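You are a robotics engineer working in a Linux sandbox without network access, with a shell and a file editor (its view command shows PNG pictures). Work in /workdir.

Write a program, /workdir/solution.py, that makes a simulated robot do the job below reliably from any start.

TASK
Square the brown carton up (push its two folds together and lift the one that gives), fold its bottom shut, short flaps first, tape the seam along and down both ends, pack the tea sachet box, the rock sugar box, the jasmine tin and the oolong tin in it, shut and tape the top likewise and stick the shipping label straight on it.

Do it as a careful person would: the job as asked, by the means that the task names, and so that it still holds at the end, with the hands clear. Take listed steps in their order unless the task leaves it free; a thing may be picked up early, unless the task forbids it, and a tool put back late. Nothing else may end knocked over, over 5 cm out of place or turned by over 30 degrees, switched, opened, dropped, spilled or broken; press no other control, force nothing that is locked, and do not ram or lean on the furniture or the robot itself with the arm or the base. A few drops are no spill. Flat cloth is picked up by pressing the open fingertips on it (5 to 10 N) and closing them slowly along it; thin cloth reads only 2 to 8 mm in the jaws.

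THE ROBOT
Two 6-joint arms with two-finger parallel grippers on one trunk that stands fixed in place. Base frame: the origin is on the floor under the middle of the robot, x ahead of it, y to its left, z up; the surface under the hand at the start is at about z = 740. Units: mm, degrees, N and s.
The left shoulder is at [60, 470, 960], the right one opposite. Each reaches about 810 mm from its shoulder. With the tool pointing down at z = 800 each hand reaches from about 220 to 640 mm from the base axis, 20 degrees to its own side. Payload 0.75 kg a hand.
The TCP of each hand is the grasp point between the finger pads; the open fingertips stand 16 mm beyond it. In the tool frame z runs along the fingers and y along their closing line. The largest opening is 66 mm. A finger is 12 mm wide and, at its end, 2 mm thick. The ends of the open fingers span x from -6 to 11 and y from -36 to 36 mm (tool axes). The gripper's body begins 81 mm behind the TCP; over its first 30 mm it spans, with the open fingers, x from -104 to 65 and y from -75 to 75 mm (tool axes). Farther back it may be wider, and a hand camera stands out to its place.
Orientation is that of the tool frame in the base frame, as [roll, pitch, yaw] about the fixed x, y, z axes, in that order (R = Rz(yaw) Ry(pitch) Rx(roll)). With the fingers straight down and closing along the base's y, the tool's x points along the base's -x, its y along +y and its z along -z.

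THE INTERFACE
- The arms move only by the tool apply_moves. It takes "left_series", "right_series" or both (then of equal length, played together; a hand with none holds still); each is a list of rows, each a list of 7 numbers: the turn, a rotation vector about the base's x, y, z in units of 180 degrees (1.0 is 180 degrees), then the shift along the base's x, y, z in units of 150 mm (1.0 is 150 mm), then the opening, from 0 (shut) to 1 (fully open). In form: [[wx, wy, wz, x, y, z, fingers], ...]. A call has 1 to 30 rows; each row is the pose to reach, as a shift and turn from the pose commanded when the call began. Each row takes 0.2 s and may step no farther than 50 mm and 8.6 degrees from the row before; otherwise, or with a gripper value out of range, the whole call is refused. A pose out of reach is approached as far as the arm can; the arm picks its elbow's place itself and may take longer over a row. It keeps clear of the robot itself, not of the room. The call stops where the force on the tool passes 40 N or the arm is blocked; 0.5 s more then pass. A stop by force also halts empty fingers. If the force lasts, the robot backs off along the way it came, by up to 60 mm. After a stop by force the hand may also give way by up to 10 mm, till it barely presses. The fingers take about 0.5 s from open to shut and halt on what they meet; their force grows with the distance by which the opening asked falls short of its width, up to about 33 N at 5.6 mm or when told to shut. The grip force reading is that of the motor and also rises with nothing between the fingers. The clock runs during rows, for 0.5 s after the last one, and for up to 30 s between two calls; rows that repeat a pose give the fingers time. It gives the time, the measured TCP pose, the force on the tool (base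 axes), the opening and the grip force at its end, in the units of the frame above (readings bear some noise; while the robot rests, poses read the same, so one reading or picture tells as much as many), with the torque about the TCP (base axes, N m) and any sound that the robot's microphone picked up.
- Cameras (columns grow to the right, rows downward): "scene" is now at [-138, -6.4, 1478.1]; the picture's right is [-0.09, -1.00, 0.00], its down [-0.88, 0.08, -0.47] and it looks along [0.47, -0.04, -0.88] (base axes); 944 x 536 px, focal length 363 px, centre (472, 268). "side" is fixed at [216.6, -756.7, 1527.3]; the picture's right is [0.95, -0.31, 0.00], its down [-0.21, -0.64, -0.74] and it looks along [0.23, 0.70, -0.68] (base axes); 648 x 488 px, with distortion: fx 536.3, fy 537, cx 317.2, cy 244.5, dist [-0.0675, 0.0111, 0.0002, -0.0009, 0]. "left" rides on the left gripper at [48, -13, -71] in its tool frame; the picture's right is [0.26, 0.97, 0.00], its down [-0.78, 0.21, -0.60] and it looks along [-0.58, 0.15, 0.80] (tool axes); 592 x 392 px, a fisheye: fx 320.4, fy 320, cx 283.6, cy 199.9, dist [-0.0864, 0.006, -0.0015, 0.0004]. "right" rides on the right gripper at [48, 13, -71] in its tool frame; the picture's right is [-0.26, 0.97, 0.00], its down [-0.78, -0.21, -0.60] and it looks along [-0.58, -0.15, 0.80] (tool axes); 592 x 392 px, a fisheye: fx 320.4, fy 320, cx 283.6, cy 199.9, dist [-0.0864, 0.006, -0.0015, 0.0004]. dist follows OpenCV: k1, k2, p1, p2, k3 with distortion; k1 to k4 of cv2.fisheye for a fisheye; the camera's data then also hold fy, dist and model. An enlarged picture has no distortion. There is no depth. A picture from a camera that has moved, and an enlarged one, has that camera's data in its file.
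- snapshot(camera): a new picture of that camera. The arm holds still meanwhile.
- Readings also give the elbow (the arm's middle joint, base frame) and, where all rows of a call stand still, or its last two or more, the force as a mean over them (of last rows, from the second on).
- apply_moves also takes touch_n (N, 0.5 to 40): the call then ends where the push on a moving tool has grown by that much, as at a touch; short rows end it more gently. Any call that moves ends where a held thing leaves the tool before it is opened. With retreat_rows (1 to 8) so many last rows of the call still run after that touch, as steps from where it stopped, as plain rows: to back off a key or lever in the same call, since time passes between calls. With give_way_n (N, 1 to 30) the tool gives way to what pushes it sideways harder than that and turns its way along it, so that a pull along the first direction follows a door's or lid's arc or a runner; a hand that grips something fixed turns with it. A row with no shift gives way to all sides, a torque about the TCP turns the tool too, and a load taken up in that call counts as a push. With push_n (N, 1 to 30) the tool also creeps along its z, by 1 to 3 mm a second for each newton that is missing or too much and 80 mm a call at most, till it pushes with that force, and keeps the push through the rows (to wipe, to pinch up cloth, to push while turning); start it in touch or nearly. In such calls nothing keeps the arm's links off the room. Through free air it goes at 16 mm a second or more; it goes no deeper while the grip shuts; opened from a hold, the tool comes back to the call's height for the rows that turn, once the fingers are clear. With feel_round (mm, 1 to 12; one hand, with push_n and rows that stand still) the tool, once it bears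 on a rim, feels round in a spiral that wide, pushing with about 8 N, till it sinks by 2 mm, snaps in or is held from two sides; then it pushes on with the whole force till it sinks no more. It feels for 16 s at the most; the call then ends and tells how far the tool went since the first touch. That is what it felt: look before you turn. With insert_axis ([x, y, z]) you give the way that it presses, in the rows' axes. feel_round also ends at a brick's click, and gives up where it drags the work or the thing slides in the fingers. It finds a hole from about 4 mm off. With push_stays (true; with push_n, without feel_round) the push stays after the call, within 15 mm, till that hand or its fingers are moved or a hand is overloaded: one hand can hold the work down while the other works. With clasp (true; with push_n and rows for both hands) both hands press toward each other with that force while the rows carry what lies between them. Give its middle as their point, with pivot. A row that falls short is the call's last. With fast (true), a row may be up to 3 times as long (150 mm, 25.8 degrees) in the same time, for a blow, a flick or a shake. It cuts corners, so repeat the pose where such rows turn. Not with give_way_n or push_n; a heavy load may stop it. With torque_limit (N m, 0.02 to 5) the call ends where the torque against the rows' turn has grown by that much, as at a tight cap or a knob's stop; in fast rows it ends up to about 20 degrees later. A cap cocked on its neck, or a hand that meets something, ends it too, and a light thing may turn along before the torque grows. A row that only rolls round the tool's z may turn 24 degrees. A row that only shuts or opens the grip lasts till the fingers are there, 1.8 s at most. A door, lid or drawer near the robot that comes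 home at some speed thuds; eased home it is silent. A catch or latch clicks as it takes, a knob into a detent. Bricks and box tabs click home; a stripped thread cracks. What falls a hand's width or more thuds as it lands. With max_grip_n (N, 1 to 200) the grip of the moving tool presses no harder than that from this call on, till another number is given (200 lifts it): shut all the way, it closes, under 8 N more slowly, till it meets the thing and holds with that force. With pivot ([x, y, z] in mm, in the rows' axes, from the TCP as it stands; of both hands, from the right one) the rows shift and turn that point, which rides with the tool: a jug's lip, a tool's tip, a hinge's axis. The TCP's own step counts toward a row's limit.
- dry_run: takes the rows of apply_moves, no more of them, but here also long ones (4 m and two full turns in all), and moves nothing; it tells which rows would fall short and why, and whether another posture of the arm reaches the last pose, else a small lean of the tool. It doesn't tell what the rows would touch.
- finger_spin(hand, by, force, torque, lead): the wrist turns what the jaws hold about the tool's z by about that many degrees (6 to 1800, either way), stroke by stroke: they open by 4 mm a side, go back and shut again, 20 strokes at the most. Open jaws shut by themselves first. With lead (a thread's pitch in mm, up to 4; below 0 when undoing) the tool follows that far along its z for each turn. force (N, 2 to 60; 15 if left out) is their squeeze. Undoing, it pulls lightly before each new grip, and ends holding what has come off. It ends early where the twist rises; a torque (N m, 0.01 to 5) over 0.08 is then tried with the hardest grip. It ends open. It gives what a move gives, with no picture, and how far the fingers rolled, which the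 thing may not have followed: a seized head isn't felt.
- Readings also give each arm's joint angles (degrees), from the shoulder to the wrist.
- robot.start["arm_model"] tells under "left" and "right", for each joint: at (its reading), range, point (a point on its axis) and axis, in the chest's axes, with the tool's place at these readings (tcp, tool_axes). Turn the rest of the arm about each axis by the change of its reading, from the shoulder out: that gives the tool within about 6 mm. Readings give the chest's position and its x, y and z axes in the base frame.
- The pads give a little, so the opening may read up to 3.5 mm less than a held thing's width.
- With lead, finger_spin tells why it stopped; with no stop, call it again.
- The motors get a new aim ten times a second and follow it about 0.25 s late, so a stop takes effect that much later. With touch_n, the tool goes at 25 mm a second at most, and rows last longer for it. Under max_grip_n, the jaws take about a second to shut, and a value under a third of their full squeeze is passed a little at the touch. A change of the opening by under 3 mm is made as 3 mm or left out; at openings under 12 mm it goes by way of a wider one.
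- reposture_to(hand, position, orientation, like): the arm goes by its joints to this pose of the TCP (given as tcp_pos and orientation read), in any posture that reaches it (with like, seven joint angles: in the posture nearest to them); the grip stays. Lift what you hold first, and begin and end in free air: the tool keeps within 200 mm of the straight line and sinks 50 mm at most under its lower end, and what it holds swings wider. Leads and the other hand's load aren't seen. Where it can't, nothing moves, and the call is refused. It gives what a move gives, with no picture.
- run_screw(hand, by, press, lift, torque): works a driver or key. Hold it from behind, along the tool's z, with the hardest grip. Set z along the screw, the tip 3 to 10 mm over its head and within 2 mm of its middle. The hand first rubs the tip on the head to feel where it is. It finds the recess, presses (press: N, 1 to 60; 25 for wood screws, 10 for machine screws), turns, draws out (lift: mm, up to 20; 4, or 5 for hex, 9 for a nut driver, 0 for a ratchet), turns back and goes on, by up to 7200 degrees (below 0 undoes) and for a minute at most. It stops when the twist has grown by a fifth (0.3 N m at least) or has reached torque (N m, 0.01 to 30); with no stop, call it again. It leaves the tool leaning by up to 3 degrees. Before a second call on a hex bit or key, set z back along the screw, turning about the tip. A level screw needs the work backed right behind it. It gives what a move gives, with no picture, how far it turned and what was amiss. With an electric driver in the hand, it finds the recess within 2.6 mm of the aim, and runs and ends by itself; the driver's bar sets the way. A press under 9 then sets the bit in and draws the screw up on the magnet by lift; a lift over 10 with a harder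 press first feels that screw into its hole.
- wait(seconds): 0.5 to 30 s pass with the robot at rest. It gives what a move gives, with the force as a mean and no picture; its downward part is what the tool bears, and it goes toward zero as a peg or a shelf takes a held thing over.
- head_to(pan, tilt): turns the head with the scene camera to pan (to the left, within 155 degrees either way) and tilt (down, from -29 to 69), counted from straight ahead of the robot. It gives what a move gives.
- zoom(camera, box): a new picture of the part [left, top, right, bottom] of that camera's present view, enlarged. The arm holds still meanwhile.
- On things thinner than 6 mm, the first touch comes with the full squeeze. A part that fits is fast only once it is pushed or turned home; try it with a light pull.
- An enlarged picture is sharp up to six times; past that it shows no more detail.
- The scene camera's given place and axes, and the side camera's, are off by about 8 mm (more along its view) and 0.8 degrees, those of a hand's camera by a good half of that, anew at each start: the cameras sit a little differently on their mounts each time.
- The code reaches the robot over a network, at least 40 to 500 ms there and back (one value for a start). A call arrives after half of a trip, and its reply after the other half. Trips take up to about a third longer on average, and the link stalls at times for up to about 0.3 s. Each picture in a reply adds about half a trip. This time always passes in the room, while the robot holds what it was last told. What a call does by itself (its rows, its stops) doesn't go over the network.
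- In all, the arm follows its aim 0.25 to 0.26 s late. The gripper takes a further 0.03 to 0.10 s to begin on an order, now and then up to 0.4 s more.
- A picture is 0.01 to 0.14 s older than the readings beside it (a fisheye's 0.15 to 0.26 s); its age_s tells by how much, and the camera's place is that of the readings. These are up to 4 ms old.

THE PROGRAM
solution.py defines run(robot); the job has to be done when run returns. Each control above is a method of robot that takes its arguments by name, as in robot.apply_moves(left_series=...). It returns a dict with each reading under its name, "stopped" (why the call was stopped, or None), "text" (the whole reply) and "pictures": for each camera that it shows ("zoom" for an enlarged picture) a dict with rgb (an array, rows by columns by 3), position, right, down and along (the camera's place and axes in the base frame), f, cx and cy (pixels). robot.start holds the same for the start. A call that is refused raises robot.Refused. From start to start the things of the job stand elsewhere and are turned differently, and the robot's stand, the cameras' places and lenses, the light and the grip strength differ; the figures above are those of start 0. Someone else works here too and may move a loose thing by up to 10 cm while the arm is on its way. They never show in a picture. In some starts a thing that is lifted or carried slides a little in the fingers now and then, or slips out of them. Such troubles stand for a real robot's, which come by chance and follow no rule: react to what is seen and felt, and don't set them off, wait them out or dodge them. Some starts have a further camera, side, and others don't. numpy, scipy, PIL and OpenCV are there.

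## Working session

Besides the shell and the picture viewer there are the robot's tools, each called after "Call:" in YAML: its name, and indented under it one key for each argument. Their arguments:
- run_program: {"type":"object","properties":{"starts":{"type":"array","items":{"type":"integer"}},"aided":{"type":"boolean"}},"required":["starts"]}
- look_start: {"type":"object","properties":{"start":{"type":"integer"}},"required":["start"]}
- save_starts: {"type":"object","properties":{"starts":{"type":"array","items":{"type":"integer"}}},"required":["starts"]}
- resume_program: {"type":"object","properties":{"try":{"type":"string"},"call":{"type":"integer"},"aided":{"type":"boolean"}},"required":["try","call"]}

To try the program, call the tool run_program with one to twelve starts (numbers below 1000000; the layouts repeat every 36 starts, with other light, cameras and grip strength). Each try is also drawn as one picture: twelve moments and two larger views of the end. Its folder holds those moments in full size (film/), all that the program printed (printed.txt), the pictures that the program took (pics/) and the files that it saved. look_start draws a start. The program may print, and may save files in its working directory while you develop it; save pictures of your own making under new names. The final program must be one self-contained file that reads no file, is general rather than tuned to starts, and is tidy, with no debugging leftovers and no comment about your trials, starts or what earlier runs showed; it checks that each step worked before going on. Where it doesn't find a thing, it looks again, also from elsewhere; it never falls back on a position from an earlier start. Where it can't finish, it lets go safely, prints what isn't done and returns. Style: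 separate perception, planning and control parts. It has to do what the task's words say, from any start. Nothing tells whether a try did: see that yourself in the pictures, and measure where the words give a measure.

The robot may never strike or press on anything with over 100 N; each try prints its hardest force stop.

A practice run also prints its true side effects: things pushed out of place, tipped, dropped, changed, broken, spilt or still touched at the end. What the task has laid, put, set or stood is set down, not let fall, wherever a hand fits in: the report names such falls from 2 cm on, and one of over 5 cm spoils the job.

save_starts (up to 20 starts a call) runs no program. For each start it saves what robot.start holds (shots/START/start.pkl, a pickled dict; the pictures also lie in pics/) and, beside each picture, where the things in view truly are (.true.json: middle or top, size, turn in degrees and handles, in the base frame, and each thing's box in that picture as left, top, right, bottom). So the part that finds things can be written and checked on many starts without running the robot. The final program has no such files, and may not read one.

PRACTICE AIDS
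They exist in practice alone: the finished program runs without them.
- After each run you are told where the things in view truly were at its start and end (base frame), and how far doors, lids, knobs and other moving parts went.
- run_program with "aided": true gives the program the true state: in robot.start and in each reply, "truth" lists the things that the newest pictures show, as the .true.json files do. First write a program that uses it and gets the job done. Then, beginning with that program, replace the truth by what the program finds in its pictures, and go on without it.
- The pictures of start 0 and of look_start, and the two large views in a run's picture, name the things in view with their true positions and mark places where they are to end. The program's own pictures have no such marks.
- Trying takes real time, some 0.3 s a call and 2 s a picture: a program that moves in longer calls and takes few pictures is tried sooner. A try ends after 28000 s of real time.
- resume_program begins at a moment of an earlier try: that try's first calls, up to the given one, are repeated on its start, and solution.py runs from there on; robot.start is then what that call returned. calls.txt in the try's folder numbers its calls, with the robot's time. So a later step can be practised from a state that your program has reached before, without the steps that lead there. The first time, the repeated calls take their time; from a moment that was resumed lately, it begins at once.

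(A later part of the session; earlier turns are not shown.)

```bash
cd /workdir; cut -c1-130 runs/098_start2/roll.txt | sed 's/roll at/ /' | awk 'NR>=13' | awk 'NR<=22 || (NR>=27 && NR<=50)' ; grep -n "run_tape" runs/098_start2/moves.txt | tail -4 | cut -c1-120; grep -h "see tea\|see rock\|see jas\|see ool" runs/098_start*/log.txt | sort | uniq | cut -c1-110 | head -30; sed -n 1,38p src/d_shapes.py
```

```text
rip rip 4  [618]  (-41,1,6) miss(1,-1,-0) ff7 F(-1,4,6) w21.6 TRUE (-38,-0,11) g90 ax -2,-1
rip rip 5  [622]  (-21,-0,6) miss(6,-0,-0) ff7 F(-2,-3,5) w21.6 TRUE (-21,-4,11) g68 ax -1,-2
rip rip 6  [623]  (12,2,6) miss(3,-2,-0) ff7 F(-3,-3,7) w21.6 TRUE (13,-1,11) g67 ax -3,-1
rip rip 7  [624]  (48,1,6) miss(2,-1,-0) ff7 F(-3,-3,8) w21.6 TRUE (48,-3,11) g67 ax -2,-1
rip rip 8  [625]  (80,-0,6) miss(-0,0,-0) ff7 F(-3,-2,4) w21.6 TRUE (80,-5,11) g67 ax -2,-1
rip rip 9  [626]  (99,0,6) miss(1,-0,0) ff7 F(-2,-4,5) w21.6 TRUE (98,-4,11) g61 ax -3,-1
rip rip 9  [628] swin at(135,1,-22) miss(0,-1,2) ff0 F(1,1,-2) w21.6 TRUE (140,-2,-23) g24 ax -2,-1
rip rip 9  [629]  (135,1,-22) miss(0,-1,2) ff0 F(1,1,-2) w21.6 TRUE (139,-2,-22) g23 ax -2,-1
rip rip 10  [630]  (121,-2,-17) miss(5,2,1) ff6 F(1,-2,-3) w21.6 TRUE (127,-7,-19) g16 ax -4,-1
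rip rip 10  [631]  (119,1,-24) miss(3,-2,-2) ff6 F(10,-0,-2) w21.9 TRUE (127,-3,-28) g17 ax -4,0
rip rip 11  [632]  (118,1,-36) miss(2,-1,-1) ff6 F(9,1,-2) w21.9 TRUE (128,-5,-44) g18 ax -4,-0
rip rip 11  [633]  (118,0,-47) miss(1,-0,-1) ff6 F(10,0,-1) w22.1 TRUE (127,-5,-55) g18 ax -4,-0
 0  [634]  (115,-1,-49) miss(3,1,5) ff4 F(8,4,-5) w22.1 TRUE (127,-6,-54) g38 ax -4,-1
 0  [635]  (113,1,-46) miss(3,-1,2) ff4 F(6,3,-5) w22.4 TRUE (128,-3,-51) g47 ax -3,-1
snap 1  [636]  (113,-1,-44) miss(1,1,0) ff4 F(7,3,-6) w22.4 TRUE (130,-4,-49) g54 ax -3,-1
snap 1  [637] swin at(149,-2,-56) miss(1,2,1) ff0 F(-4,-3,-3) w22.4 TRUE (166,-4,-60) g55 ax -3,-0
 0  [680]  (-120,1,-56) miss(-6,-1,1) ff4 F(-5,4,-6) w21.6 TRUE (-126,4,-57) g122 ax -0,1
 0  [681]  (-118,-0,-49) miss(-3,1,3) ff4 F(-5,4,-6) w21.6 TRUE (-126,3,-52) g121 ax -0,1
 0  [682]  (-117,-3,-36) miss(-2,3,4) ff4 F(-3,-1,-7) w21.6 TRUE (-126,2,-39) g120 ax 0,1
 0  [683]  (-117,0,-20) miss(-1,-0,2) ff4 F(-3,-0,-8) w21.6 TRUE (-125,4,-23) g120 ax 0,1
 0  [684]  (-117,0,-5) miss(-0,-0,0) ff4 F(-3,0,-7) w21.6 TRUE (-126,3,-9) g120 ax 0,1
 0  [685] swin at(-135,1,-46) miss(0,-1,-9) ff0 F(-0,-1,-1) w21.6 TRUE (-142,6,-47) g121 ax -1,1
rip 1  [690]  (-112,1,-19) miss(-2,-0,1) ff5 F(-3,-1,-7) w22.1 TRUE (-125,5,-27) g118 ax 0,1
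rip rip 2  [691]  (-110,1,-5) miss(-2,-0,0) ff5 F(-5,-0,-7) w22.4 TRUE (-125,5,-15) g117 ax 0,1
rip rip 2  [692] swin at(-101,3,20) miss(-1,-3,2) ff0 F(-2,5,-4) w21.6 TRUE (-109,12,21) g88 ax -1,2
rip rip 3  [696]  (-107,-0,5) miss(5,0,7) ff7 F(-0,-0,2) w21.6 TRUE (-113,4,10) g88 ax -0,0
rip rip 4  [697]  (-117,-4,-7) miss(15,3,14) ff7 F(-4,2,-1) w21.9 TRUE (-125,0,-2) g85 ax 2,-1
rip rip 4  [698]  (-112,-5,-22) miss(10,4,19) ff7 F(-4,-0,-2) w21.9 TRUE (-125,-1,-17) g83 ax 1,-2
rip rip 5  [699]  (-94,-3,-27) miss(4,3,21) ff7 F(-5,3,-4) w23.2 TRUE (-126,1,-23) g77 ax 1,-2
rip rip 5  [700]  (-91,-3,-27) miss(1,3,21) ff7 F(-6,1,-5) w23.5 TRUE (-124,2,-23) g77 ax -0,-2
rip rip 5  [701]  (-90,-4,-27) miss(-0,4,21) ff7 F(-5,-0,-4) w23.5 TRUE (-124,2,-24) g76 ax -1,-2
rip rip 5  [702]  (-70,1,-26) miss(5,-1,20) ff7 F(-7,0,-5) w25.4 TRUE (-126,3,-21) g70 ax 3,-3
rip rip 5  [703]  (-68,2,-26) miss(3,-2,20) ff7 F(-7,2,-5) w25.4 TRUE (-124,3,-21) g69 ax 2,-3
rip rip 5  [704]  (-67,1,-27) miss(2,-2,21) ff7 F(-7,4,-3) w25.7 TRUE (-126,3,-21) g68 ax 2,-3
rip rip 5  [705]  (-49,1,-29) miss(9,-2,23) ff7 F(-10,5,-4) w28.1 TRUE (-125,-1,-18) g62 ax 4,-5
rip rip 5  [706]  (-46,0,-30) miss(6,-1,24) ff7 F(-10,8,-1) w28.6 TRUE (-126,0,-16) g60 ax 4,-5
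rip rip 5  [707]  (-43,0,-31) miss(3,-0,25) ff7 F(-10,8,-2) w28.9 TRUE (-125,-1,-16) g59 ax 3,-5
rip snap 6  [711]  (23,-1,-28) miss(-38,3,22) ff7 F(-4,-5,-4) w21.6 TRUE (-3,46,-34) g74 ax -47,2
rip snap 6  [712]  (10,4,-31) miss(-25,-2,25) ff7 F(1,3,-3) w21.6 TRUE (-12,40,-37) g75 ax -46,1
rip snap 6  [713]  (-7,0,-41) miss(-8,0,35) ff7 F(1,5,-4) w21.6 TRUE (-21,23,-46) g75 ax -45,0
rip snap 6  [714]  (13,-5,-40) miss(2,5,34) ff7 F(-1,-2,-6) w21.6 TRUE (-5,34,-46) g75 ax -45,-0
rip snap 6  [715]  (15,-1,-34) miss(-0,1,28) ff7 F(-1,-3,-4) w21.6 TRUE (-6,39,-40) g75 ax -46,1
rip snap 6  [716]  (16,1,-31) miss(-1,-1,25) ff7 F(-1,-3,-4) w21.6 TRUE (-8,39,-37) g75 ax -45,1
rip snap 6  [717]  (46,1,-28) miss(4,-1,22) ff7 F(-3,-5,-4) w21.6 TRUE (11,46,-34) g75 ax -47,1
rip snap 6  [718]  (47,0,-28) miss(3,-1,22) ff7 F(-3,-4,-4) w21.6 TRUE (12,47,-34) g75 ax -47,1
rip snap 6  [719]  (52,0,-28) miss(-2,-0,22) ff7 F(-2,-4,-4) w21.6 TRUE (15,46,-34) g75 ax -46,1
295:  [679] run_tape<tape | r p(566,-167,1009) miss(-0,-0,0) r0 F(2,1,-3) w21.6
296:  [708] run_tape<tape | l p(273,26,965) miss(2,2,-1) r1 F(0,-0,-2) w51.6
297:  [709] run_tape<tape | l p(379,21,956) miss(-2,-5,3) r1 F(-6,6,-2) w5.1
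298:  [710] run_tape<tape | l p(376,17,904) miss(1,-1,15) r2 F(4,-0,14) w4.3
  [108] see tea sache (225,349,768)TIP 0.84/130 n3 err(7,3,-7) y0 t0
  [115] see tea sache (213,351,760) 0.17/85 n2 err(18,1,1) y-0 t0
  [130] see tea sache (335,427,768)TIP 0.15/50 n3 err(3,-1,-7) y-1 t0
  [144] see oolong ti (274,141,761) 0.94/480 n3 err(-5,-0,0) y0 t0
  [155] see tea sache (335,427,768)TIP 0.71/185 n3 err(3,-1,-7) y-0 t0
  [158] see tea sache (335,427,768)TIP 0.73/190 n3 err(3,-1,-7) y-0 t0
  [160] see tea sache (483,254,761) 0.60/500 n3 err(2,5,0) y-0 t0
  [163] see jasmine t (392,101,761) 0.75/385 n2 err(5,-0,-0) y0 t0
  [167] see oolong ti (274,141,761) 0.96/490 n3 err(-5,0,0) y0 t0
  [185] see tea sache (483,254,761) 0.61/505 n3 err(2,5,0) y-0 t0
  [189] see tea sache (483,254,761) 0.60/500 n3 err(2,5,0) y-0 t0
  [193] see tea sache (483,254,761) 0.61/505 n3 err(2,5,0) y-0 t0
  [219] see tea sache (483,254,761) 0.61/505 n3 err(2,5,0) y-1 t0
  [224] see tea sache (483,254,761) 0.60/500 n3 err(2,5,0) y-0 t0
  [240] see tea sache (335,427,768)TIP 0.73/190 n3 err(3,-1,-7) y-1 t0
  [321] see tea sache (483,254,761) 0.74/565 n3 err(2,5,0) y-0 t0
  [81] see jasmine t (372,166,761) 1.00/45 n3 err(-9,-0,0) y0 t0
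  [81] see oolong ti (486,106,761) 0.81/415 n3 err(-8,1,0) y0 t0
  [81] see rock suga (553,263,758) 0.19/140 n3 err(-11,2,0) y0 t0
  [81] see tea sache (606,112,761) 0.29/210 n3 err(-8,2,0) y2 t0
  [82] see jasmine t (378,344,761) 0.43/75 n3 err(10,-7,0) y0 t0
  [82] see jasmine t (396,101,761) 0.84/430 n3 err(-11,4,0) y0 t0
  [82] see oolong ti (367,278,761) 0.88/450 n3 err(-13,3,0) y0 t0
  [82] see oolong ti (531,169,761) 0.84/430 n3 err(8,-10,0) y0 t0
  [82] see rock suga (464,341,758) 0.22/130 n3 err(10,-10,0) y-2 t0
  [82] see rock suga (651,198,758) 0.34/205 n3 err(-14,6,0) y-1 t0
  [82] see tea sache (389,92,761) 0.37/305 n3 err(-0,-5,0) y-0 t0
  [82] see tea sache (395,194,760) 0.18/150 n3 err(7,-8,1) y-2 t0
  [82] see tea sache (520,205,761) 0.16/135 n3 err(-13,5,0) y1 t0
  [83] see jasmine t (364,456,761) 0.31/20 n3 err(6,1,0) y0 t0


# ======================================================================================
# Perception: the shapes of the things
# ======================================================================================

CARTON, GUN, FEEDER, LEAFLET, LABEL = 'carton', 'tape gun', 'label feeder', 'leaflet', 'label'
Kind = namedtuple('Kind', 'half paint round')
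TEA, SUGAR, JASMINE, OOLONG = 'tea sachet box', 'rock sugar box', 'jasmine tin', 'oolong tin'
GOODS = {TEA: Kind(vec(55, 27.5, 21), 'purple', False), SUGAR: Kind(vec(47.5, 25, 18), 'yellow', False),
         JASMINE: Kind(vec(27.5, 27.5, 21), 'green', True), OOLONG: Kind(vec(27.5, 27.5, 21), 'red', True)}

# The tape gun lies on its side, with x toward its nose and z up.
GUN_HEIGHT = 29.0
GUN_ROLLER, GUN_NOSE = vec(141.5, -50.5, 0), vec(141.5, -50.5, -GUN_HEIGHT)
GUN_PARTS = [block((-14, -42.5, -24), (91, 62.5, 24), 'orange', round=True),
             block((-150.5, -27.5, -14.5), (-24, -8.5, 14.5), 'red'),
             block((129.5, -62.5, -26), (153.5, -38.5, 26), round=True)]

# The feeder's x is the way that its label points, away from the end that stands out.
LABEL_HALF, LABEL_HEIGHT = vec(57, 38, 0.3), 75.0
FEEDER_PARTS = [block((-24, -59, 0), (84, 59, 73), 'dark'),
                Block(Z * LABEL_HEIGHT, np.eye(3), LABEL_HALF, 'white')]

LONG, SHORT, WALL, FLAP, BOARD = 223.5, 153.5, 101.0, 75.0, 3.5
ON_FLAPS, UPRIGHT = TABLE + 177, TABLE + 104  # the height of the long flaps' creases
FLOOR = TABLE + 8
FLAT = 1.0  # how far the flat carton is opened

TABLE_TOP = block((100, -900, 600), (1100, 900, TABLE + 2 * BOARD))
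STAND = [block((-400, -700, TABLE + 25), (PLATFORM_EDGE, 700, PLATFORM_TOP)),
         *[block(shoulder(hand) - vec(85, 85, 130), shoulder(hand) + vec(85, 85, 50), round=True) for hand in HANDS]]


def placed(pose, parts):
    return [pose.place(part) for part in parts]
```

```bash
cd /workdir && wc -l src/*.py && cat src/i_job.py
```

```text
   201 src/a_geom.py
   274 src/b_control.py
   155 src/c_camera.py
   132 src/d_shapes.py
   154 src/e_fit.py
   262 src/e_seek.py
   154 src/f_room.py
   520 src/g_ways.py
   158 src/h_crew.py
   621 src/i_job.py
   167 src/z_dev.py
  2798 total


# ======================================================================================
# The job: its steps
# ======================================================================================

WORK_PLACES = (345, 365, 325, 385, 310), (-20, 0, -40, 20, -60, 45, -85), (142, 135, 150, 125)
SETTING = 3  # seconds for which a crease is held bent, so that it springs back less
SQUARING_PLACES = (375, 395, 360), (0, -20, 20, 45, 70), (0, -10, 10, -20)
LABEL_PLACES = (345, 365, 325), (-20, 0, -40, 20), (135, 147, 120, 105)
FLIP_PLACES = (340, 320, 360, 300), (-20, 0, 20, 45), (90, 80, 100)


class Job(Crew):
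    """Each step first looks at how things stand, so that it can be tried again; it raises Trouble if it fails."""

    def __init__(self, robot):
        super().__init__(robot)
        self.held = {}  # for each hand that carries something, its name and how it lies in the tool
        self.packed = []
        self.crowding = 0  # how far the goods may lie in the way, where the table is small

    def steps(self):
        return [('look the table over', self.survey), ('clear the goods out of the way', self.clear_table),
                ('square the carton up', self.square_up), ('stand it bottom up', self.stand_up),
                ('fold its bottom shut', self.shut_bottom), ('tape the bottom', self.tape),
                ('turn the carton upright', self.turn_over), ('open its top wide', self.splay),
                ('pack the goods', self.pack), ('shut the top', self.shut_top), ('tape the top', self.tape),
                ('stick the label on', self.label), ('take the hands away', self.park)]

    def persist(self, step, tries=4):
        for left in reversed(range(tries)):
            try:
                return step()
            except Trouble:
                self.withdraw()
                if not left:
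                    raise

    def withdraw(self):
        """Frees the hands after a mishap; only the tape gun and the label stay in theirs."""
        for hand in HANDS:
            name, filled = self.held.get(hand, [None])[0], self.motion[hand].opening > 10
            if name in GOODS and filled:
                self.motion.feel(hand, -Z, 250, step=6)
            if name != LABEL and not (name == GUN and filled):
                self.held.pop(hand, None)
                self.loads.pop(hand, None)
                self.back_off(hand)

    def take(self, hand, name, held, balls):
        self.held[hand], self.loads[hand] = (name, held), balls

    def release(self, hand, opening):
        self.motion.grip(hand, opening, max_grip_n=200)
        self.held.pop(hand, None)
        self.loads.pop(hand, None)

    def check_width(self, hand, width, what, within=6):
        if abs(self.motion[hand].opening - width) > within:
            raise Trouble(f'the {hand} hand does not hold the {what}')

    def check_arrival(self, *hands, within=10):
        if any(np.linalg.norm(self.motion[hand].miss()) > within for hand in hands):
            raise Trouble('a hand was held back')

    # ---- The goods

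    def unpacked(self):
        return [name for name in GOODS if name not in self.packed]

    def pick_up(self, hand, name, held):
        grasp = holding(self.world[name], held, FULL_OPENING)
        self.motion.go(hand, raised(grasp, 45))
        self.motion.settle(hand)
        self.motion.go(hand, grasp, step=10, free=False)
        self.check_arrival(hand)
        self.motion.grip(hand, 0, max_grip_n=12)
        self.check_width(hand, width_in(held), name)
        self.take(hand, name, held, cover([held]))
        self.motion.shift(hand, Z * 62, step=15)

    def put_down(self, hand, goal):
        name, held = self.held[hand]
        self.motion.go(hand, raised(goal, 48))
        self.motion.go(hand, goal, step=8, free=False)
        self.check_width(hand, width_in(held), name)
        self.world[name] = Pose(self.motion[hand].p, goal.R).place(held)
        self.release(hand, min(width_in(held) + 9, FULL_OPENING))
        self.motion.shift(hand, Z * 52, step=15)

    def stow(self, name):
        hand, held, target = self.approach(name, partial(removals, self.world, name, self.crowding),
                                           lambda option: [carrying(option[0], self.world[name], *option[1:])])
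        self.pick_up(hand, name, held)
        end = raised(holding(target, held), 2)
        self.motion.go(hand, raised(end, 60), step=18)
        self.put_down(hand, end)
        self.world[name] = target

    def drag(self, ways):
        """Sets the fingertips on what lies under them, and draws that along."""
        motion, pressed = self.motion, {}
        for hand, (_, first, *others), *_ in ways:
            motion.go(hand, raised(first, 14))
            if not motion.feel(hand, -Z, 24, point=HEEL):
                raise Trouble('there is nothing under the fingers')
            level = (motion[hand].at(HEEL) - first.p - first.R @ HEEL)[2]
            pressed[hand] = [raised(goal, level)._replace(force=-Z * 6) for goal in (first, *others)]
            motion.go(hand, pressed[hand][0], free=False)
        motion.move(pressed, step=10, turn=3, free=False)
        motion.move({hand: [motion.shifted(hand, Z * up, force=NO_FORCE) for up in (0, 50)] for hand in pressed}, step=15)

    def pull(self, name):
        shift, lean = self.approach(name, partial(pulls, self.world, name), lambda pull: [pulling(self.world[name], *pull)])
        self.drag([pulling(self.world[name], shift, lean)])
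        self.world[name] = self.world[name]._replace(p=self.world[name].p + shift)

    def clear_table(self):
        """Brings the goods that are still to be packed to where they are handy but not in the way."""
        for _ in range(14):
            for name in self.take_stock(GUN, FEEDER, *self.unpacked()):
                self.locate(name)
            self.packed += [name for name in self.unpacked() if self.world.in_box(self.world[name].p)]
            astray = [name for name in self.unpacked() if not is_stowed(self.world[name], self.crowding, 12)]
            if not astray:
                return
            astray.sort(key=lambda name: -self.world[name].p[1])
            if name := next((name for name in astray if any(removals(self.world, name, self.crowding))), None):
                self.stow(name)
            elif name := next((name for name in astray if any(pulls(self.world, name))), None):
                self.pull(name)
            else:
                self.crowding = min(self.crowding + 20, 60)
        raise Trouble('the goods are still in the way')

    # ---- Erecting the carton

    def square_up(self):
        self.clear_table()
        if is_flat(self.inspect(loose=20)):
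            self.bring_carton(squaring_ways, SQUARING_PLACES)
        if self.world[CARTON].opened < 78:
            self.approach(CARTON, lambda: [None], lambda _: each_hand(beside_folds(self.world[CARTON], 14, 60)))
            tube = self.world[CARTON]
            self.raise_fold(tube, *(self.push_folds(tube) if is_flat(tube) else self.meet_folds(tube)))
            if self.inspect(tube._replace(opened=85), loose=20).opened < 78:
                raise Trouble('the carton sprang back')

    def push_folds(self, tube):
        """Pushes the folds together till the right one can be lifted. Returns the foot and the hinge for raising it."""
        motion, left = self.motion, tube.left
        motion.together(beside_folds(tube, 14, 15))
        table = {}
        for hand in HANDS:
            motion.feel(hand, -Z, 25)
            table[hand] = motion[hand].at(TOE)[2]
        tips = tube.folds()

        def pushing(force, gap=0, up=0):
            return {hand: at_fold(hand, tube, tips[hand] + left * OUTWARD[hand] * gap + Z * up,
                                  -left * OUTWARD[hand] * force - Z * 4 * (hand == LEFT and not up)) for hand in HANDS}

        for height in (7.5, 6.5, 8.5, 7, 5.5, 9.5):
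            tips = {hand: at_height(tips[hand], table[hand] + height * (hand == RIGHT)) for hand in HANDS}
            motion.together(pushing(0, 10, 12))
            motion.together(pushing(0, 10), step=4, free=False)
            motion.together(pushing(0, -6), step=4, free=False)
            tips = {hand: tip + left * (left @ (motion[hand].at(TOE) - tip)) for hand, tip in tips.items()}
            for force in (10, 20, 28):
                motion.together(pushing(force), free=False)
            hinge = tips[RIGHT] + left * 150
            motion.go(RIGHT, on_arc(tube, hinge, 16, left * 26), step=6, free=False)
            if (motion[LEFT].at(TOE) - motion[RIGHT].at(TOE)) @ left > 335:
                return motion[LEFT].at(TOE), hinge
            motion.go(RIGHT, on_arc(tube, hinge, 16), step=8, free=False)
            motion.together(pushing(0, 12, 20))
        raise Trouble('the folds do not give')

    def meet_folds(self, tube):
        self.motion.together(beside_folds(tube, 14, 10))
        self.motion.together(beside_folds(tube, 2, 6), step=6, free=False)
        return tube.at(112, 6), tube.at(-112, 8)

    def raise_fold(self, tube, foot, hinge):
        """Raises the right fold, and bends the walls on so far that they spring back to square."""
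        motion, left = self.motion, tube.left
        motion.together(*[raising_fold(tube, foot, hinge, angle) for angle in (24, 32, 45, 58, 70, 80) if angle > tube.opened],
                        step=8, free=False)
        motion.go(RIGHT, on_arc(tube, hinge, 90, left * 2 - Z * 11), step=8, free=False)
        motion.go(LEFT, motion.shifted(LEFT, left * 50 + Z * 5, force=NO_FORCE), step=6)
        motion.shift(LEFT, Z * 150 + left * 20)
        motion.go(RIGHT, *[on_arc(tube, hinge, angle, (left * cos(angle) - Z * sin(angle)) * 7 - Z * 4)
                           for angle in (105, 120, 133, 142)], step=8, free=False)
        motion.rest(SETTING)
        motion.go(RIGHT, *[on_arc(tube, hinge, angle, up=(142 - angle) * 0.15) for angle in (130, 115, 100, 85)], step=8, free=False)
        motion.shift(RIGHT, Z * 60)

    def stand_up(self):
        if isinstance(self.inspect(), Box):
            return
        self.square_up()
        ends = places(Box(0, 0, 90), (290, 310, 275), (0, -20, 20, 40), (90,))
        box = self.approach(CARTON, lambda: ends, lambda box: standing_ways(self.world[CARTON], box))
        motion, tube = self.motion, self.world[CARTON]
        poses = standing_up(tube, box)
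        try:
            motion.together(pinching_ends(poses[0], 50, 68, 8))
            motion.together(pinching_ends(poses[0], 50), step=12, free=False)
            motion.together(*[pinching_ends(poses[0], opening) for opening in (12, 0, 0)], free=False)
            for hand in HANDS:
                self.check_width(hand, BOARD, 'flap', 3)
            motion.together(*[pinching_ends(pose, 0) for pose in poses[1:]], step=16, turn=4.5, free=False)
            motion.together(*[pinching_ends(poses[-1], opening) for opening in (15, 40, 40)], free=False)
            motion.together(pinching_ends(poses[-1], 40, up=48), step=14)
        except Trouble:
            self.withdraw()
        if not isinstance(self.inspect(box, tube), Box):
            raise Trouble('the carton does not stand')

    # ---- Moving the carton

    def bring_carton(self, ways_at, spots):
        """Brings the carton to where the ways that are to follow have room, unless they have it already."""
        blocks, carton = self.world.blocks(CARTON, *self.packed), self.world[CARTON]
        spots = places(carton, *spots)
        if any(stands_at(carton, spot, 25) for spot in spots) and rate_all(ways_at(carton), blocks) > 0.8:
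            return
        place = choose(spots, ways_at, blocks, 0.85)
        room = rate_all(ways_at(place), blocks)
        for share in (0.7, 0.7, 0.6, 0.45, 0.3, 0.15, 0):
            carton = self.world[CARTON]
            if stands_at(carton, place, 45) and rate_all(ways_at(carton), blocks) > share * room:
                return
            mover = self.drag_flat if is_flat(carton) else self.slide_box if min(carton.flaps[2:]) > 30 else self.lead_box
            self.inspect(mover(place), loose=0.1 if is_flat(carton) else 5)
        raise Trouble('the carton does not come along')

    def drag_flat(self, place):
        end, ways = self.approach(CARTON, lambda: itertools.islice(drags(self.world[CARTON], place, self.world.blocks()), 1),
                                  lambda option: option[1])
        self.drag(ways)
        return end

    def lead_box(self, place):
        """Leads the open carton by a flap, best by a short one, as that squares it further."""
        def way(option):
            hand, grip = option
            stations = shifts(self.world[CARTON], place)
            return Way(hand, [grip(stations[0], 40, 75), *[grip(box, 40) for box in stations], grip(stations[-1], 30, 65)])

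        grips = [(RIGHT, steadying)] if self.world[CARTON].near < -25 else [
            (HANDS[flap % 2], partial(pinching_flap, flap, sign))
            for flap in (1, 0, 3, 2) for sign in (1, -1) if abs(self.world[CARTON].flaps[flap]) < 25]
        hand, goals, *_ = way(self.approach(CARTON, lambda: grips, lambda option: [way(option)], *self.packed))
        self.pinch(hand, *goals[:2])
        self.motion.go(hand, *[raised(goal, 3)._replace(opening=0) for goal in goals[1:-1]], goals[-2]._replace(opening=0),
                       step=12, turn=4, free=False)
        self.motion.grip(hand, 30)
        self.motion.go(hand, goals[-1], step=12)
        return place

    def pinch(self, hand, before, at):
        self.motion.go(hand, before)
        self.motion.go(hand, at, step=12, free=False)
        self.check_arrival(hand)
        self.motion.go(hand, *[at._replace(opening=opening) for opening in (12, 0, 0)], free=False, max_grip_n=200)
        self.check_width(hand, BOARD, 'flap', 3)

    def slide_box(self, place):
        """Slides the shut carton between both hands."""
        self.approach(CARTON, lambda: [None], lambda _: sliding_ways(self.world[CARTON], place), *self.packed)
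        motion, stations = self.motion, shifts(self.world[CARTON], place)
        motion.together(clasping(stations[0], 14, up=55))
        motion.together(clasping(stations[0], 14), step=14, free=False)
        self.check_arrival(*HANDS)
        motion.together(clasping(stations[0]), clasping(stations[0], 0, 6), step=5, free=False)
        motion.together(*[clasping(box, 0, 6, 4) for box in stations], clasping(place, 0, 6), step=14, turn=4, free=False)
        motion.together(clasping(place), clasping(place, 25), clasping(place, 30, up=70), step=10)
        return place

    def turn_over(self):
        self.clear_table()
        if self.inspect().rim == UPRIGHT:
< truncated lines 298-344 >
...(box, *station) for station in LEAVING_FLAP], step=10)
        self.check_long_flaps(box, 53)

    def check_long_flaps(self, box, rest):
        box = self.inspect(box.folded(88, 88, rest, rest), loose=(1, 1, 20, 20))
        if min(box.far, box.near) < 33:
            raise Trouble('a long flap is not folded in')

    def splay(self):
        """Bends the long flaps outward, so that a hand fits between them."""
        self.inspect(loose=15)
        self.bring_carton(splaying_ways, ((335, 350, 320), (10, -10, 30), (140, 132, 148)))
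        self.approach(CARTON, lambda: [None], lambda _: splaying_ways(self.world[CARTON]))
        box = self.world[CARTON]
        ways = {way.hand: way.goals for way in splaying_ways(box)}
        self.motion.move({hand: goals[:2] for hand, goals in ways.items()}, step=12)
        self.motion.move({hand: goals[2:] for hand, goals in ways.items()}, step=9)
        box = self.inspect(box._replace(far=-48, near=-48), loose=(5, 5, 20, 20))
        if max(box.far, box.near) > -35:
            raise Trouble('a long flap is not bent out')

    def pack(self):
        self.inspect()
        self.clear_table()
        self.bring_carton(packing_ways, ((335, 350, 320), (35, 20, 50), (140, 132, 148)))
        self.approach(CARTON, lambda: [None], lambda _: packing_ways(self.world[CARTON])[:1], *self.packed)
        self.pinch(RIGHT, steadying(self.world[CARTON], 50, 76), steadying(self.world[CARTON], 50))
        self.loads[RIGHT] = NO_BALLS
        self.locate(CARTON, loose=3)
        for name in self.unpacked():
            self.put_in(name, BERTHS[name])
        self.release(RIGHT, 40)
        self.motion.go(RIGHT, backed(self.motion[RIGHT].goal, 70), step=14)

    def put_in(self, name, berth):
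        motion, box = self.motion, self.world[CARTON]
        held = self.approach(name, lambda: grasps(self.world[name], [berth.lean]),
                             lambda held: [picking(LEFT, self.world[name], held)._replace(bend=1)])
        self.pick_up(LEFT, name, held)
        goals = setting_in(box, held, berth)
        self.begin([Way(LEFT, goals, bend=1)], CARTON, *GOODS)
        motion.go(LEFT, goals[1], step=18)
        motion.settle(LEFT)
        self.put_down(LEFT, goals[-1])
        self.packed.append(name)
        if berth.shoved:
            motion.go(LEFT, *shoving(box, berth.shoved), step=9, free=False)
            self.world[name] = self.world[name]._replace(p=at_height(box.at(np.sign(berth.shoved) * 82), self.world[name].p[2]))
        motion.go(LEFT, goals[1]._replace(opening=None), goals[0]._replace(opening=None), step=18)

    def shut_top(self):
        """The short flaps spring up, so the right hand's rail holds them down till the far long flap is over them."""
        self.inspect(loose=15)
        self.bring_carton(lambda box: shutting_ways(box) + short_flap_ways(box), WORK_PLACES)
        self.fold_short_flaps(58)
        self.approach(CARTON, lambda: [None], lambda _: shutting_ways(self.world[CARTON]), *self.packed)
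        motion, box = self.motion, self.world[CARTON]
        motion.go(LEFT, far_flap(box, box.far, 32))
        motion.go(RIGHT, railing(box, 105))
        motion.settle(RIGHT)
        motion.go(RIGHT, railing(box, 50), railing(box, 25, 3), railing(box, 15, 5), railing(box, 4, 7), step=8, free=False)
        motion.go(LEFT, *[far_flap(box, angle) for angle in np.linspace(box.far, 50, 5)], step=10, free=False)
        self.check_arrival(LEFT, within=18)
        motion.go(RIGHT, railing(box, 15, back=5), railing(box, 50, back=35), railing(box, 80, back=110), step=10)
        motion.go(LEFT, far_flap(box, 70), far_flap(box, 90, force=10), step=10, free=False)
        self.check_arrival(LEFT, within=18)
        self.world[CARTON] = box.folded(88, 88, 90, box.near)
        self.begin(shutting_ways(box)[2:], CARTON, *self.packed)
        motion.go(RIGHT, near_flap(box, box.near, 35))
        motion.go(RIGHT, *[near_flap(box, angle) for angle in np.linspace(box.near, 70, 6)], near_flap(box, 90, force=10),
                  step=10, free=False)
        self.check_arrival(RIGHT, within=18)
        motion.together(*[{LEFT: far_flap(box, *station), RIGHT: near_flap(box, *station)} for station in LEAVING_FLAP], step=10)
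        self.check_long_flaps(box, 47)

    # ---- The tape

    def take_gun(self):
        options = list(itertools.product((10, 16, 6), (-45, -25, -65)))
        option = self.approach(GUN, lambda: options, lambda option: [fetching(self.world[GUN], *option)])
        motion, goals = self.motion, fetching(self.world[GUN], *option).goals
        for goal in goals[1:3]:
            motion.go(RIGHT, goal, step=12)
            motion.settle(RIGHT)
        self.check_arrival(RIGHT)
        motion.go(RIGHT, *[goals[2]._replace(opening=opening) for opening in (25, 0, 0)], free=False, max_grip_n=200)
        self.check_width(RIGHT, 22, GUN, 4)
        self.take(RIGHT, GUN, GUN_HELD, gun_balls(GUN_HELD))
        motion.go(RIGHT, *goals[3:], step=15, free=False)

    def gauge_gun(self):
        """Looks how the gun lies in the hand, as it can slide and turn there."""
        arm, held = self.motion[RIGHT], self.held[RIGHT][1]
        self.check_width(RIGHT, 22, GUN, 5)
        tool = Pose(arm.p, arm.R)
        pictures = self.sight.pictures(tool.at(*held.p), 190, [RIGHT])
        held = find_gun_in_hand(pictures, tool, held, self.world.blocks(GUN)) or held
        self.take(RIGHT, GUN, held, gun_balls(held))
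        return held

    def roll(self, box, stations, normal, force, sunk=0):
        """Runs the roller along a face and presses on it, making up for the tape's drag and the grip's give."""
        arm = self.motion[RIGHT]
        for station in stations:
            goal = rolling(box, self.held[RIGHT][1], *station)
            for _ in range(3):
                self.motion.go(RIGHT, goal._replace(p=goal.p - normal * sunk, force=-normal * force),
                               step=6, turn=3.5, free=False)
                miss = arm.miss(goal.point)
                sunk = np.clip(sunk + 0.7 * miss @ normal, -8, 18)
                arm.steer(0.7 * (miss - normal * (miss @ normal)))
                if np.linalg.norm(miss) < 7:
                    break
            if np.linalg.norm(miss - normal * (miss @ normal)) > 12:
                raise Trouble('the tape gun is held back')
        return sunk

    def swing_gun(self, box, stations, trim=None):
        """Takes the roller through the air; of what was steered since the trim was taken, only the sideways part stays."""
        arm = self.motion[RIGHT]
        if trim is not None:
            arm.steer(trim - arm.trim[0] + box.across * ((arm.trim[0] - trim) @ box.across))
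        self.motion.go(RIGHT, *[rolling(box, self.held[RIGHT][1], *station) for station in stations],
                       step=8, turn=4, free=False)

    def tape(self):
        motion = self.motion
        self.inspect(loose=(1, 1, 15, 15))
        if RIGHT not in self.held:
            self.bring_carton(taping_ways, WORK_PLACES)
            self.take_gun()
        held = self.gauge_gun()
        self.approach(CARTON, lambda: [None], lambda _: taping_ways(self.world[CARTON], held), GUN, *self.packed)
        box = self.world[CARTON]
        motion.go(LEFT, astride(box, 75))
        motion.settle(LEFT)
        self.loads[LEFT] = NO_BALLS
        motion.go(LEFT, *[astride(box, *station) for station in ((45,), (32, 64, 5), (15, 56, 12), (0, 52, 12))], step=8, free=False)
        self.check_arrival(LEFT, within=12)
        self.world[CARTON] = box.folded(90, 90, 90, 90)
        box = self.locate(CARTON)
        self.run_tape(box)
        motion.go(LEFT, motion.shifted(LEFT, Z * 70, force=NO_FORCE), step=10)
        del self.loads[LEFT]
        self.begin([Way(RIGHT, [rolling(box, self.held[RIGHT][1], -250, 110, 100)], bend=-1)], GUN)
        self.lay_gun_down()
        self.check_tape()

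    def check_tape(self):
        box = self.inspect(loose=(1, 1, 15, 15))
        near, = self.close_pictures(CARTON)
        if min(box.far, box.near) < 80 or not tape_shown(near, box, 0):
            raise Trouble('the tape does not hold the seam')
        options = itertools.product((35, 50), (0, 25, -25, 45), (0, 90, -90, 180))
        option = choose(options, lambda option: [Way(RIGHT, [viewing_end(box, *option)] * 2)], self.world.blocks())
        self.begin([Way(RIGHT, [viewing_end(box, *option)] * 2)])
        far = self.sight.picture(self.sight.shot(RIGHT))
        if not (tape_shown(near, box, 1) and tape_shown(far, box, -1)):
            raise Trouble('the tape does not run down both ends')

    def run_tape(self, box):
        """Up one end, along the seam and down the other end, where the tape is cut."""
        motion = self.motion
        motion.go(RIGHT, *[rolling(box, self.held[RIGHT][1], *station) for station in BEFORE_END[:2]])
        self.gauge_gun()
        motion.go(RIGHT, rolling(box, self.held[RIGHT][1], *BEFORE_END[2]))
        motion.settle(RIGHT, within=2)
        trim = motion[RIGHT].trim[0]
        self.start_tape(box)
        self.swing_gun(box, OVER_EDGE, trim)
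        self.gauge_gun()
        sunk = self.roll(box, FIRST_HALF, Z, 7)
        motion.go(LEFT, motion.shifted(LEFT, Z * 45, force=NO_FORCE), step=10)
        motion.go(LEFT, motion.shifted(LEFT, box.across * 110 + Z * 10), beside_tape(box, 40))
        motion.go(LEFT, beside_tape(box, 2), beside_tape(box, 0, 12), step=8, free=False)
        self.roll(box, SECOND_HALF, Z, 7, sunk)
        self.swing_gun(box, OFF_EDGE, trim)
        self.roll(box, OFF_EDGE[-1:], NO_FORCE, 0)
        sunk = self.roll(box, down_end(box), box.along, 6)
        motion.sounds.clear()
        for cut in CUTS:
            sunk = self.roll(box, [cut], box.along, 4, sunk)
            if 'snap' in motion.sounds:
                break
        self.swing_gun(box, AFTER_END[:1], trim)
        motion.go(RIGHT, *[rolling(box, self.held[RIGHT][1], *station) for station in AFTER_END[1:]])

    def start_tape(self, box):
        """Rolls up the first end, harder each time, till the tape is heard to come off its roll."""
        for force in (4, 5.5, 7):
            self.motion.sounds.clear()
            self.roll(box, UP_END, -box.along, force)
            if 'rip' in self.motion.sounds:
                return
            self.swing_gun(box, [(-138, -10, BEFORE_END[2][2]), BEFORE_END[2]])
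        raise Trouble('the tape does not stick')

    def lay_gun_down(self):
        motion, place, held = self.motion, self.world[GUN], self.gauge_gun()

        def way(option):
            turn, lean, spin = option
            goals = raising(place._replace(R=rot(Z, turn) @ place.R), held, lean, spin, 0)[::-1]
            return Way(RIGHT, goals + [raised(goals[-1], 75)._replace(opening=50)], gun_balls(held), -1)

        options = itertools.product((0, 8, -8), (16, 10), (-45, -25, -65))
        goals = way(option := choose(options, lambda option: [way(option)], self.world.blocks(GUN))).goals
        self.begin([way(option)], GUN)
        motion.settle(RIGHT)
        motion.go(RIGHT, *goals[1:-1], step=15, free=False)
        motion.grip(RIGHT, 30)
        self.release(RIGHT, 50)
        motion.go(RIGHT, goals[-1], step=20)
        self.locate(GUN, [RIGHT])

    # ---- The label

    def label(self):
        motion, box = self.motion, self.inspect(loose=0.1)
        if RIGHT in self.held or not self.label_shown(box):
            if RIGHT not in self.held:
                self.take_label()
            self.lay_label()
            box = self.world[CARTON]
        else:
            self.begin([dabbing_way(box)], CARTON, *self.packed)
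            self.dab(box, (40, 0), (0, 0))
        self.dab(box, *DABS)
        motion.go(LEFT, motion.shifted(LEFT, Z * 80, force=NO_FORCE))
        box = self.inspect(loose=0.1)
        label = self.label_shown(box)
        if not label or abs(wrap(heading(label.R[:, 0]) - box.yaw)) > 6:
            raise Trouble('the label does not lie straight on the carton')

    def label_shown(self, box):
        return find_label(self.close_pictures(CARTON), label_on(box), 0.1)

    def take_label(self):
        best = choose(LABEL_GRIPS, lambda grip: [peeling_way(self.world[FEEDER], grip)], self.world.blocks(FEEDER, CARTON))
        self.bring_carton(lambda box: [laying_way(box, best), dabbing_way(box)], LABEL_PLACES)
        grip = self.approach(FEEDER, lambda: LABEL_GRIPS, lambda grip: [
            peeling_way(self.world[FEEDER], grip), laying_way(self.world[CARTON], grip)], CARTON, *self.packed)
        motion, at = self.motion, partial(at_feeder, self.world[FEEDER], grip)
        motion.go(RIGHT, at(-25, 3, 30))
        motion.settle(RIGHT)
        motion.go(RIGHT, at(17, -3, 30), step=10)
        motion.settle(RIGHT)
        motion.go(RIGHT, *[at(17, -3, opening) for opening in (12, 0, 0)], free=False, max_grip_n=200)
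        self.take(RIGHT, LABEL, grip, vec((0, 0, 45, 45), (0, 0, 80, 45)))
        motion.go(RIGHT, at(10, 15, 0), at(0, 60, 0), at(-20, 130, 0), step=8, free=False)

    def lay_label(self):
        """Lets the label's free end down first; the left hand holds that while the right one lets go."""
        motion, grip = self.motion, self.held[RIGHT][1]
        self.approach(CARTON, lambda: [None], lambda _: [laying_way(self.world[CARTON], grip)], *self.packed)
        box = self.world[CARTON]
        motion.go(RIGHT, laying(box, grip, *LAYING[0]))
        motion.settle(RIGHT)
        wanted = label_on(box, *LAYING[0], 35)
        found = find_label(self.close_pictures(CARTON), wanted, 8)
        self.held.pop(RIGHT)
        self.loads[RIGHT] = NO_BALLS
        if found is None:
            raise Trouble('the label is not in the hand')
        aim = offset_against(box, wanted, found)
        motion.go(RIGHT, laying(aim, grip, *LAYING[0]), step=6)
        motion.go(RIGHT, *[laying(aim, grip, *station) for station in LAYING[1:]], step=6, free=False)
        self.begin([dabbing_way(box)], CARTON, *self.packed)
        self.dab(box, (40, 0), (0, 0))
        self.release(RIGHT, 10)
        motion.go(RIGHT, *[laying(aim, grip, *station, 10) for station in LEAVING_LABEL], step=8, free=False)
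        self.park(RIGHT)

    def dab(self, box, *spots):
        """Presses on these spots of the label in turn, as wiping would push the carton along."""
        for spot in spots:
            lifted = raised(self.motion[LEFT].goal, 14)._replace(force=NO_FORCE)
            self.motion.go(LEFT, lifted, dabbing(box, *spot, 14))
            self.motion.go(LEFT, dabbing(box, *spot, 2), dabbing(box, *spot, 0, 6), step=6, free=False)


def run(robot):
    job = Job(robot)
    steps = job.steps()
    for index, (_, step) in enumerate(steps):
        try:
            job.persist(step)
        except Trouble as trouble:
            print(f'Stopped, as {trouble}. Not done: ' + '; '.join(name for name, _ in steps[index:]))
            return
    print('The carton is packed, taped and labelled.')
```

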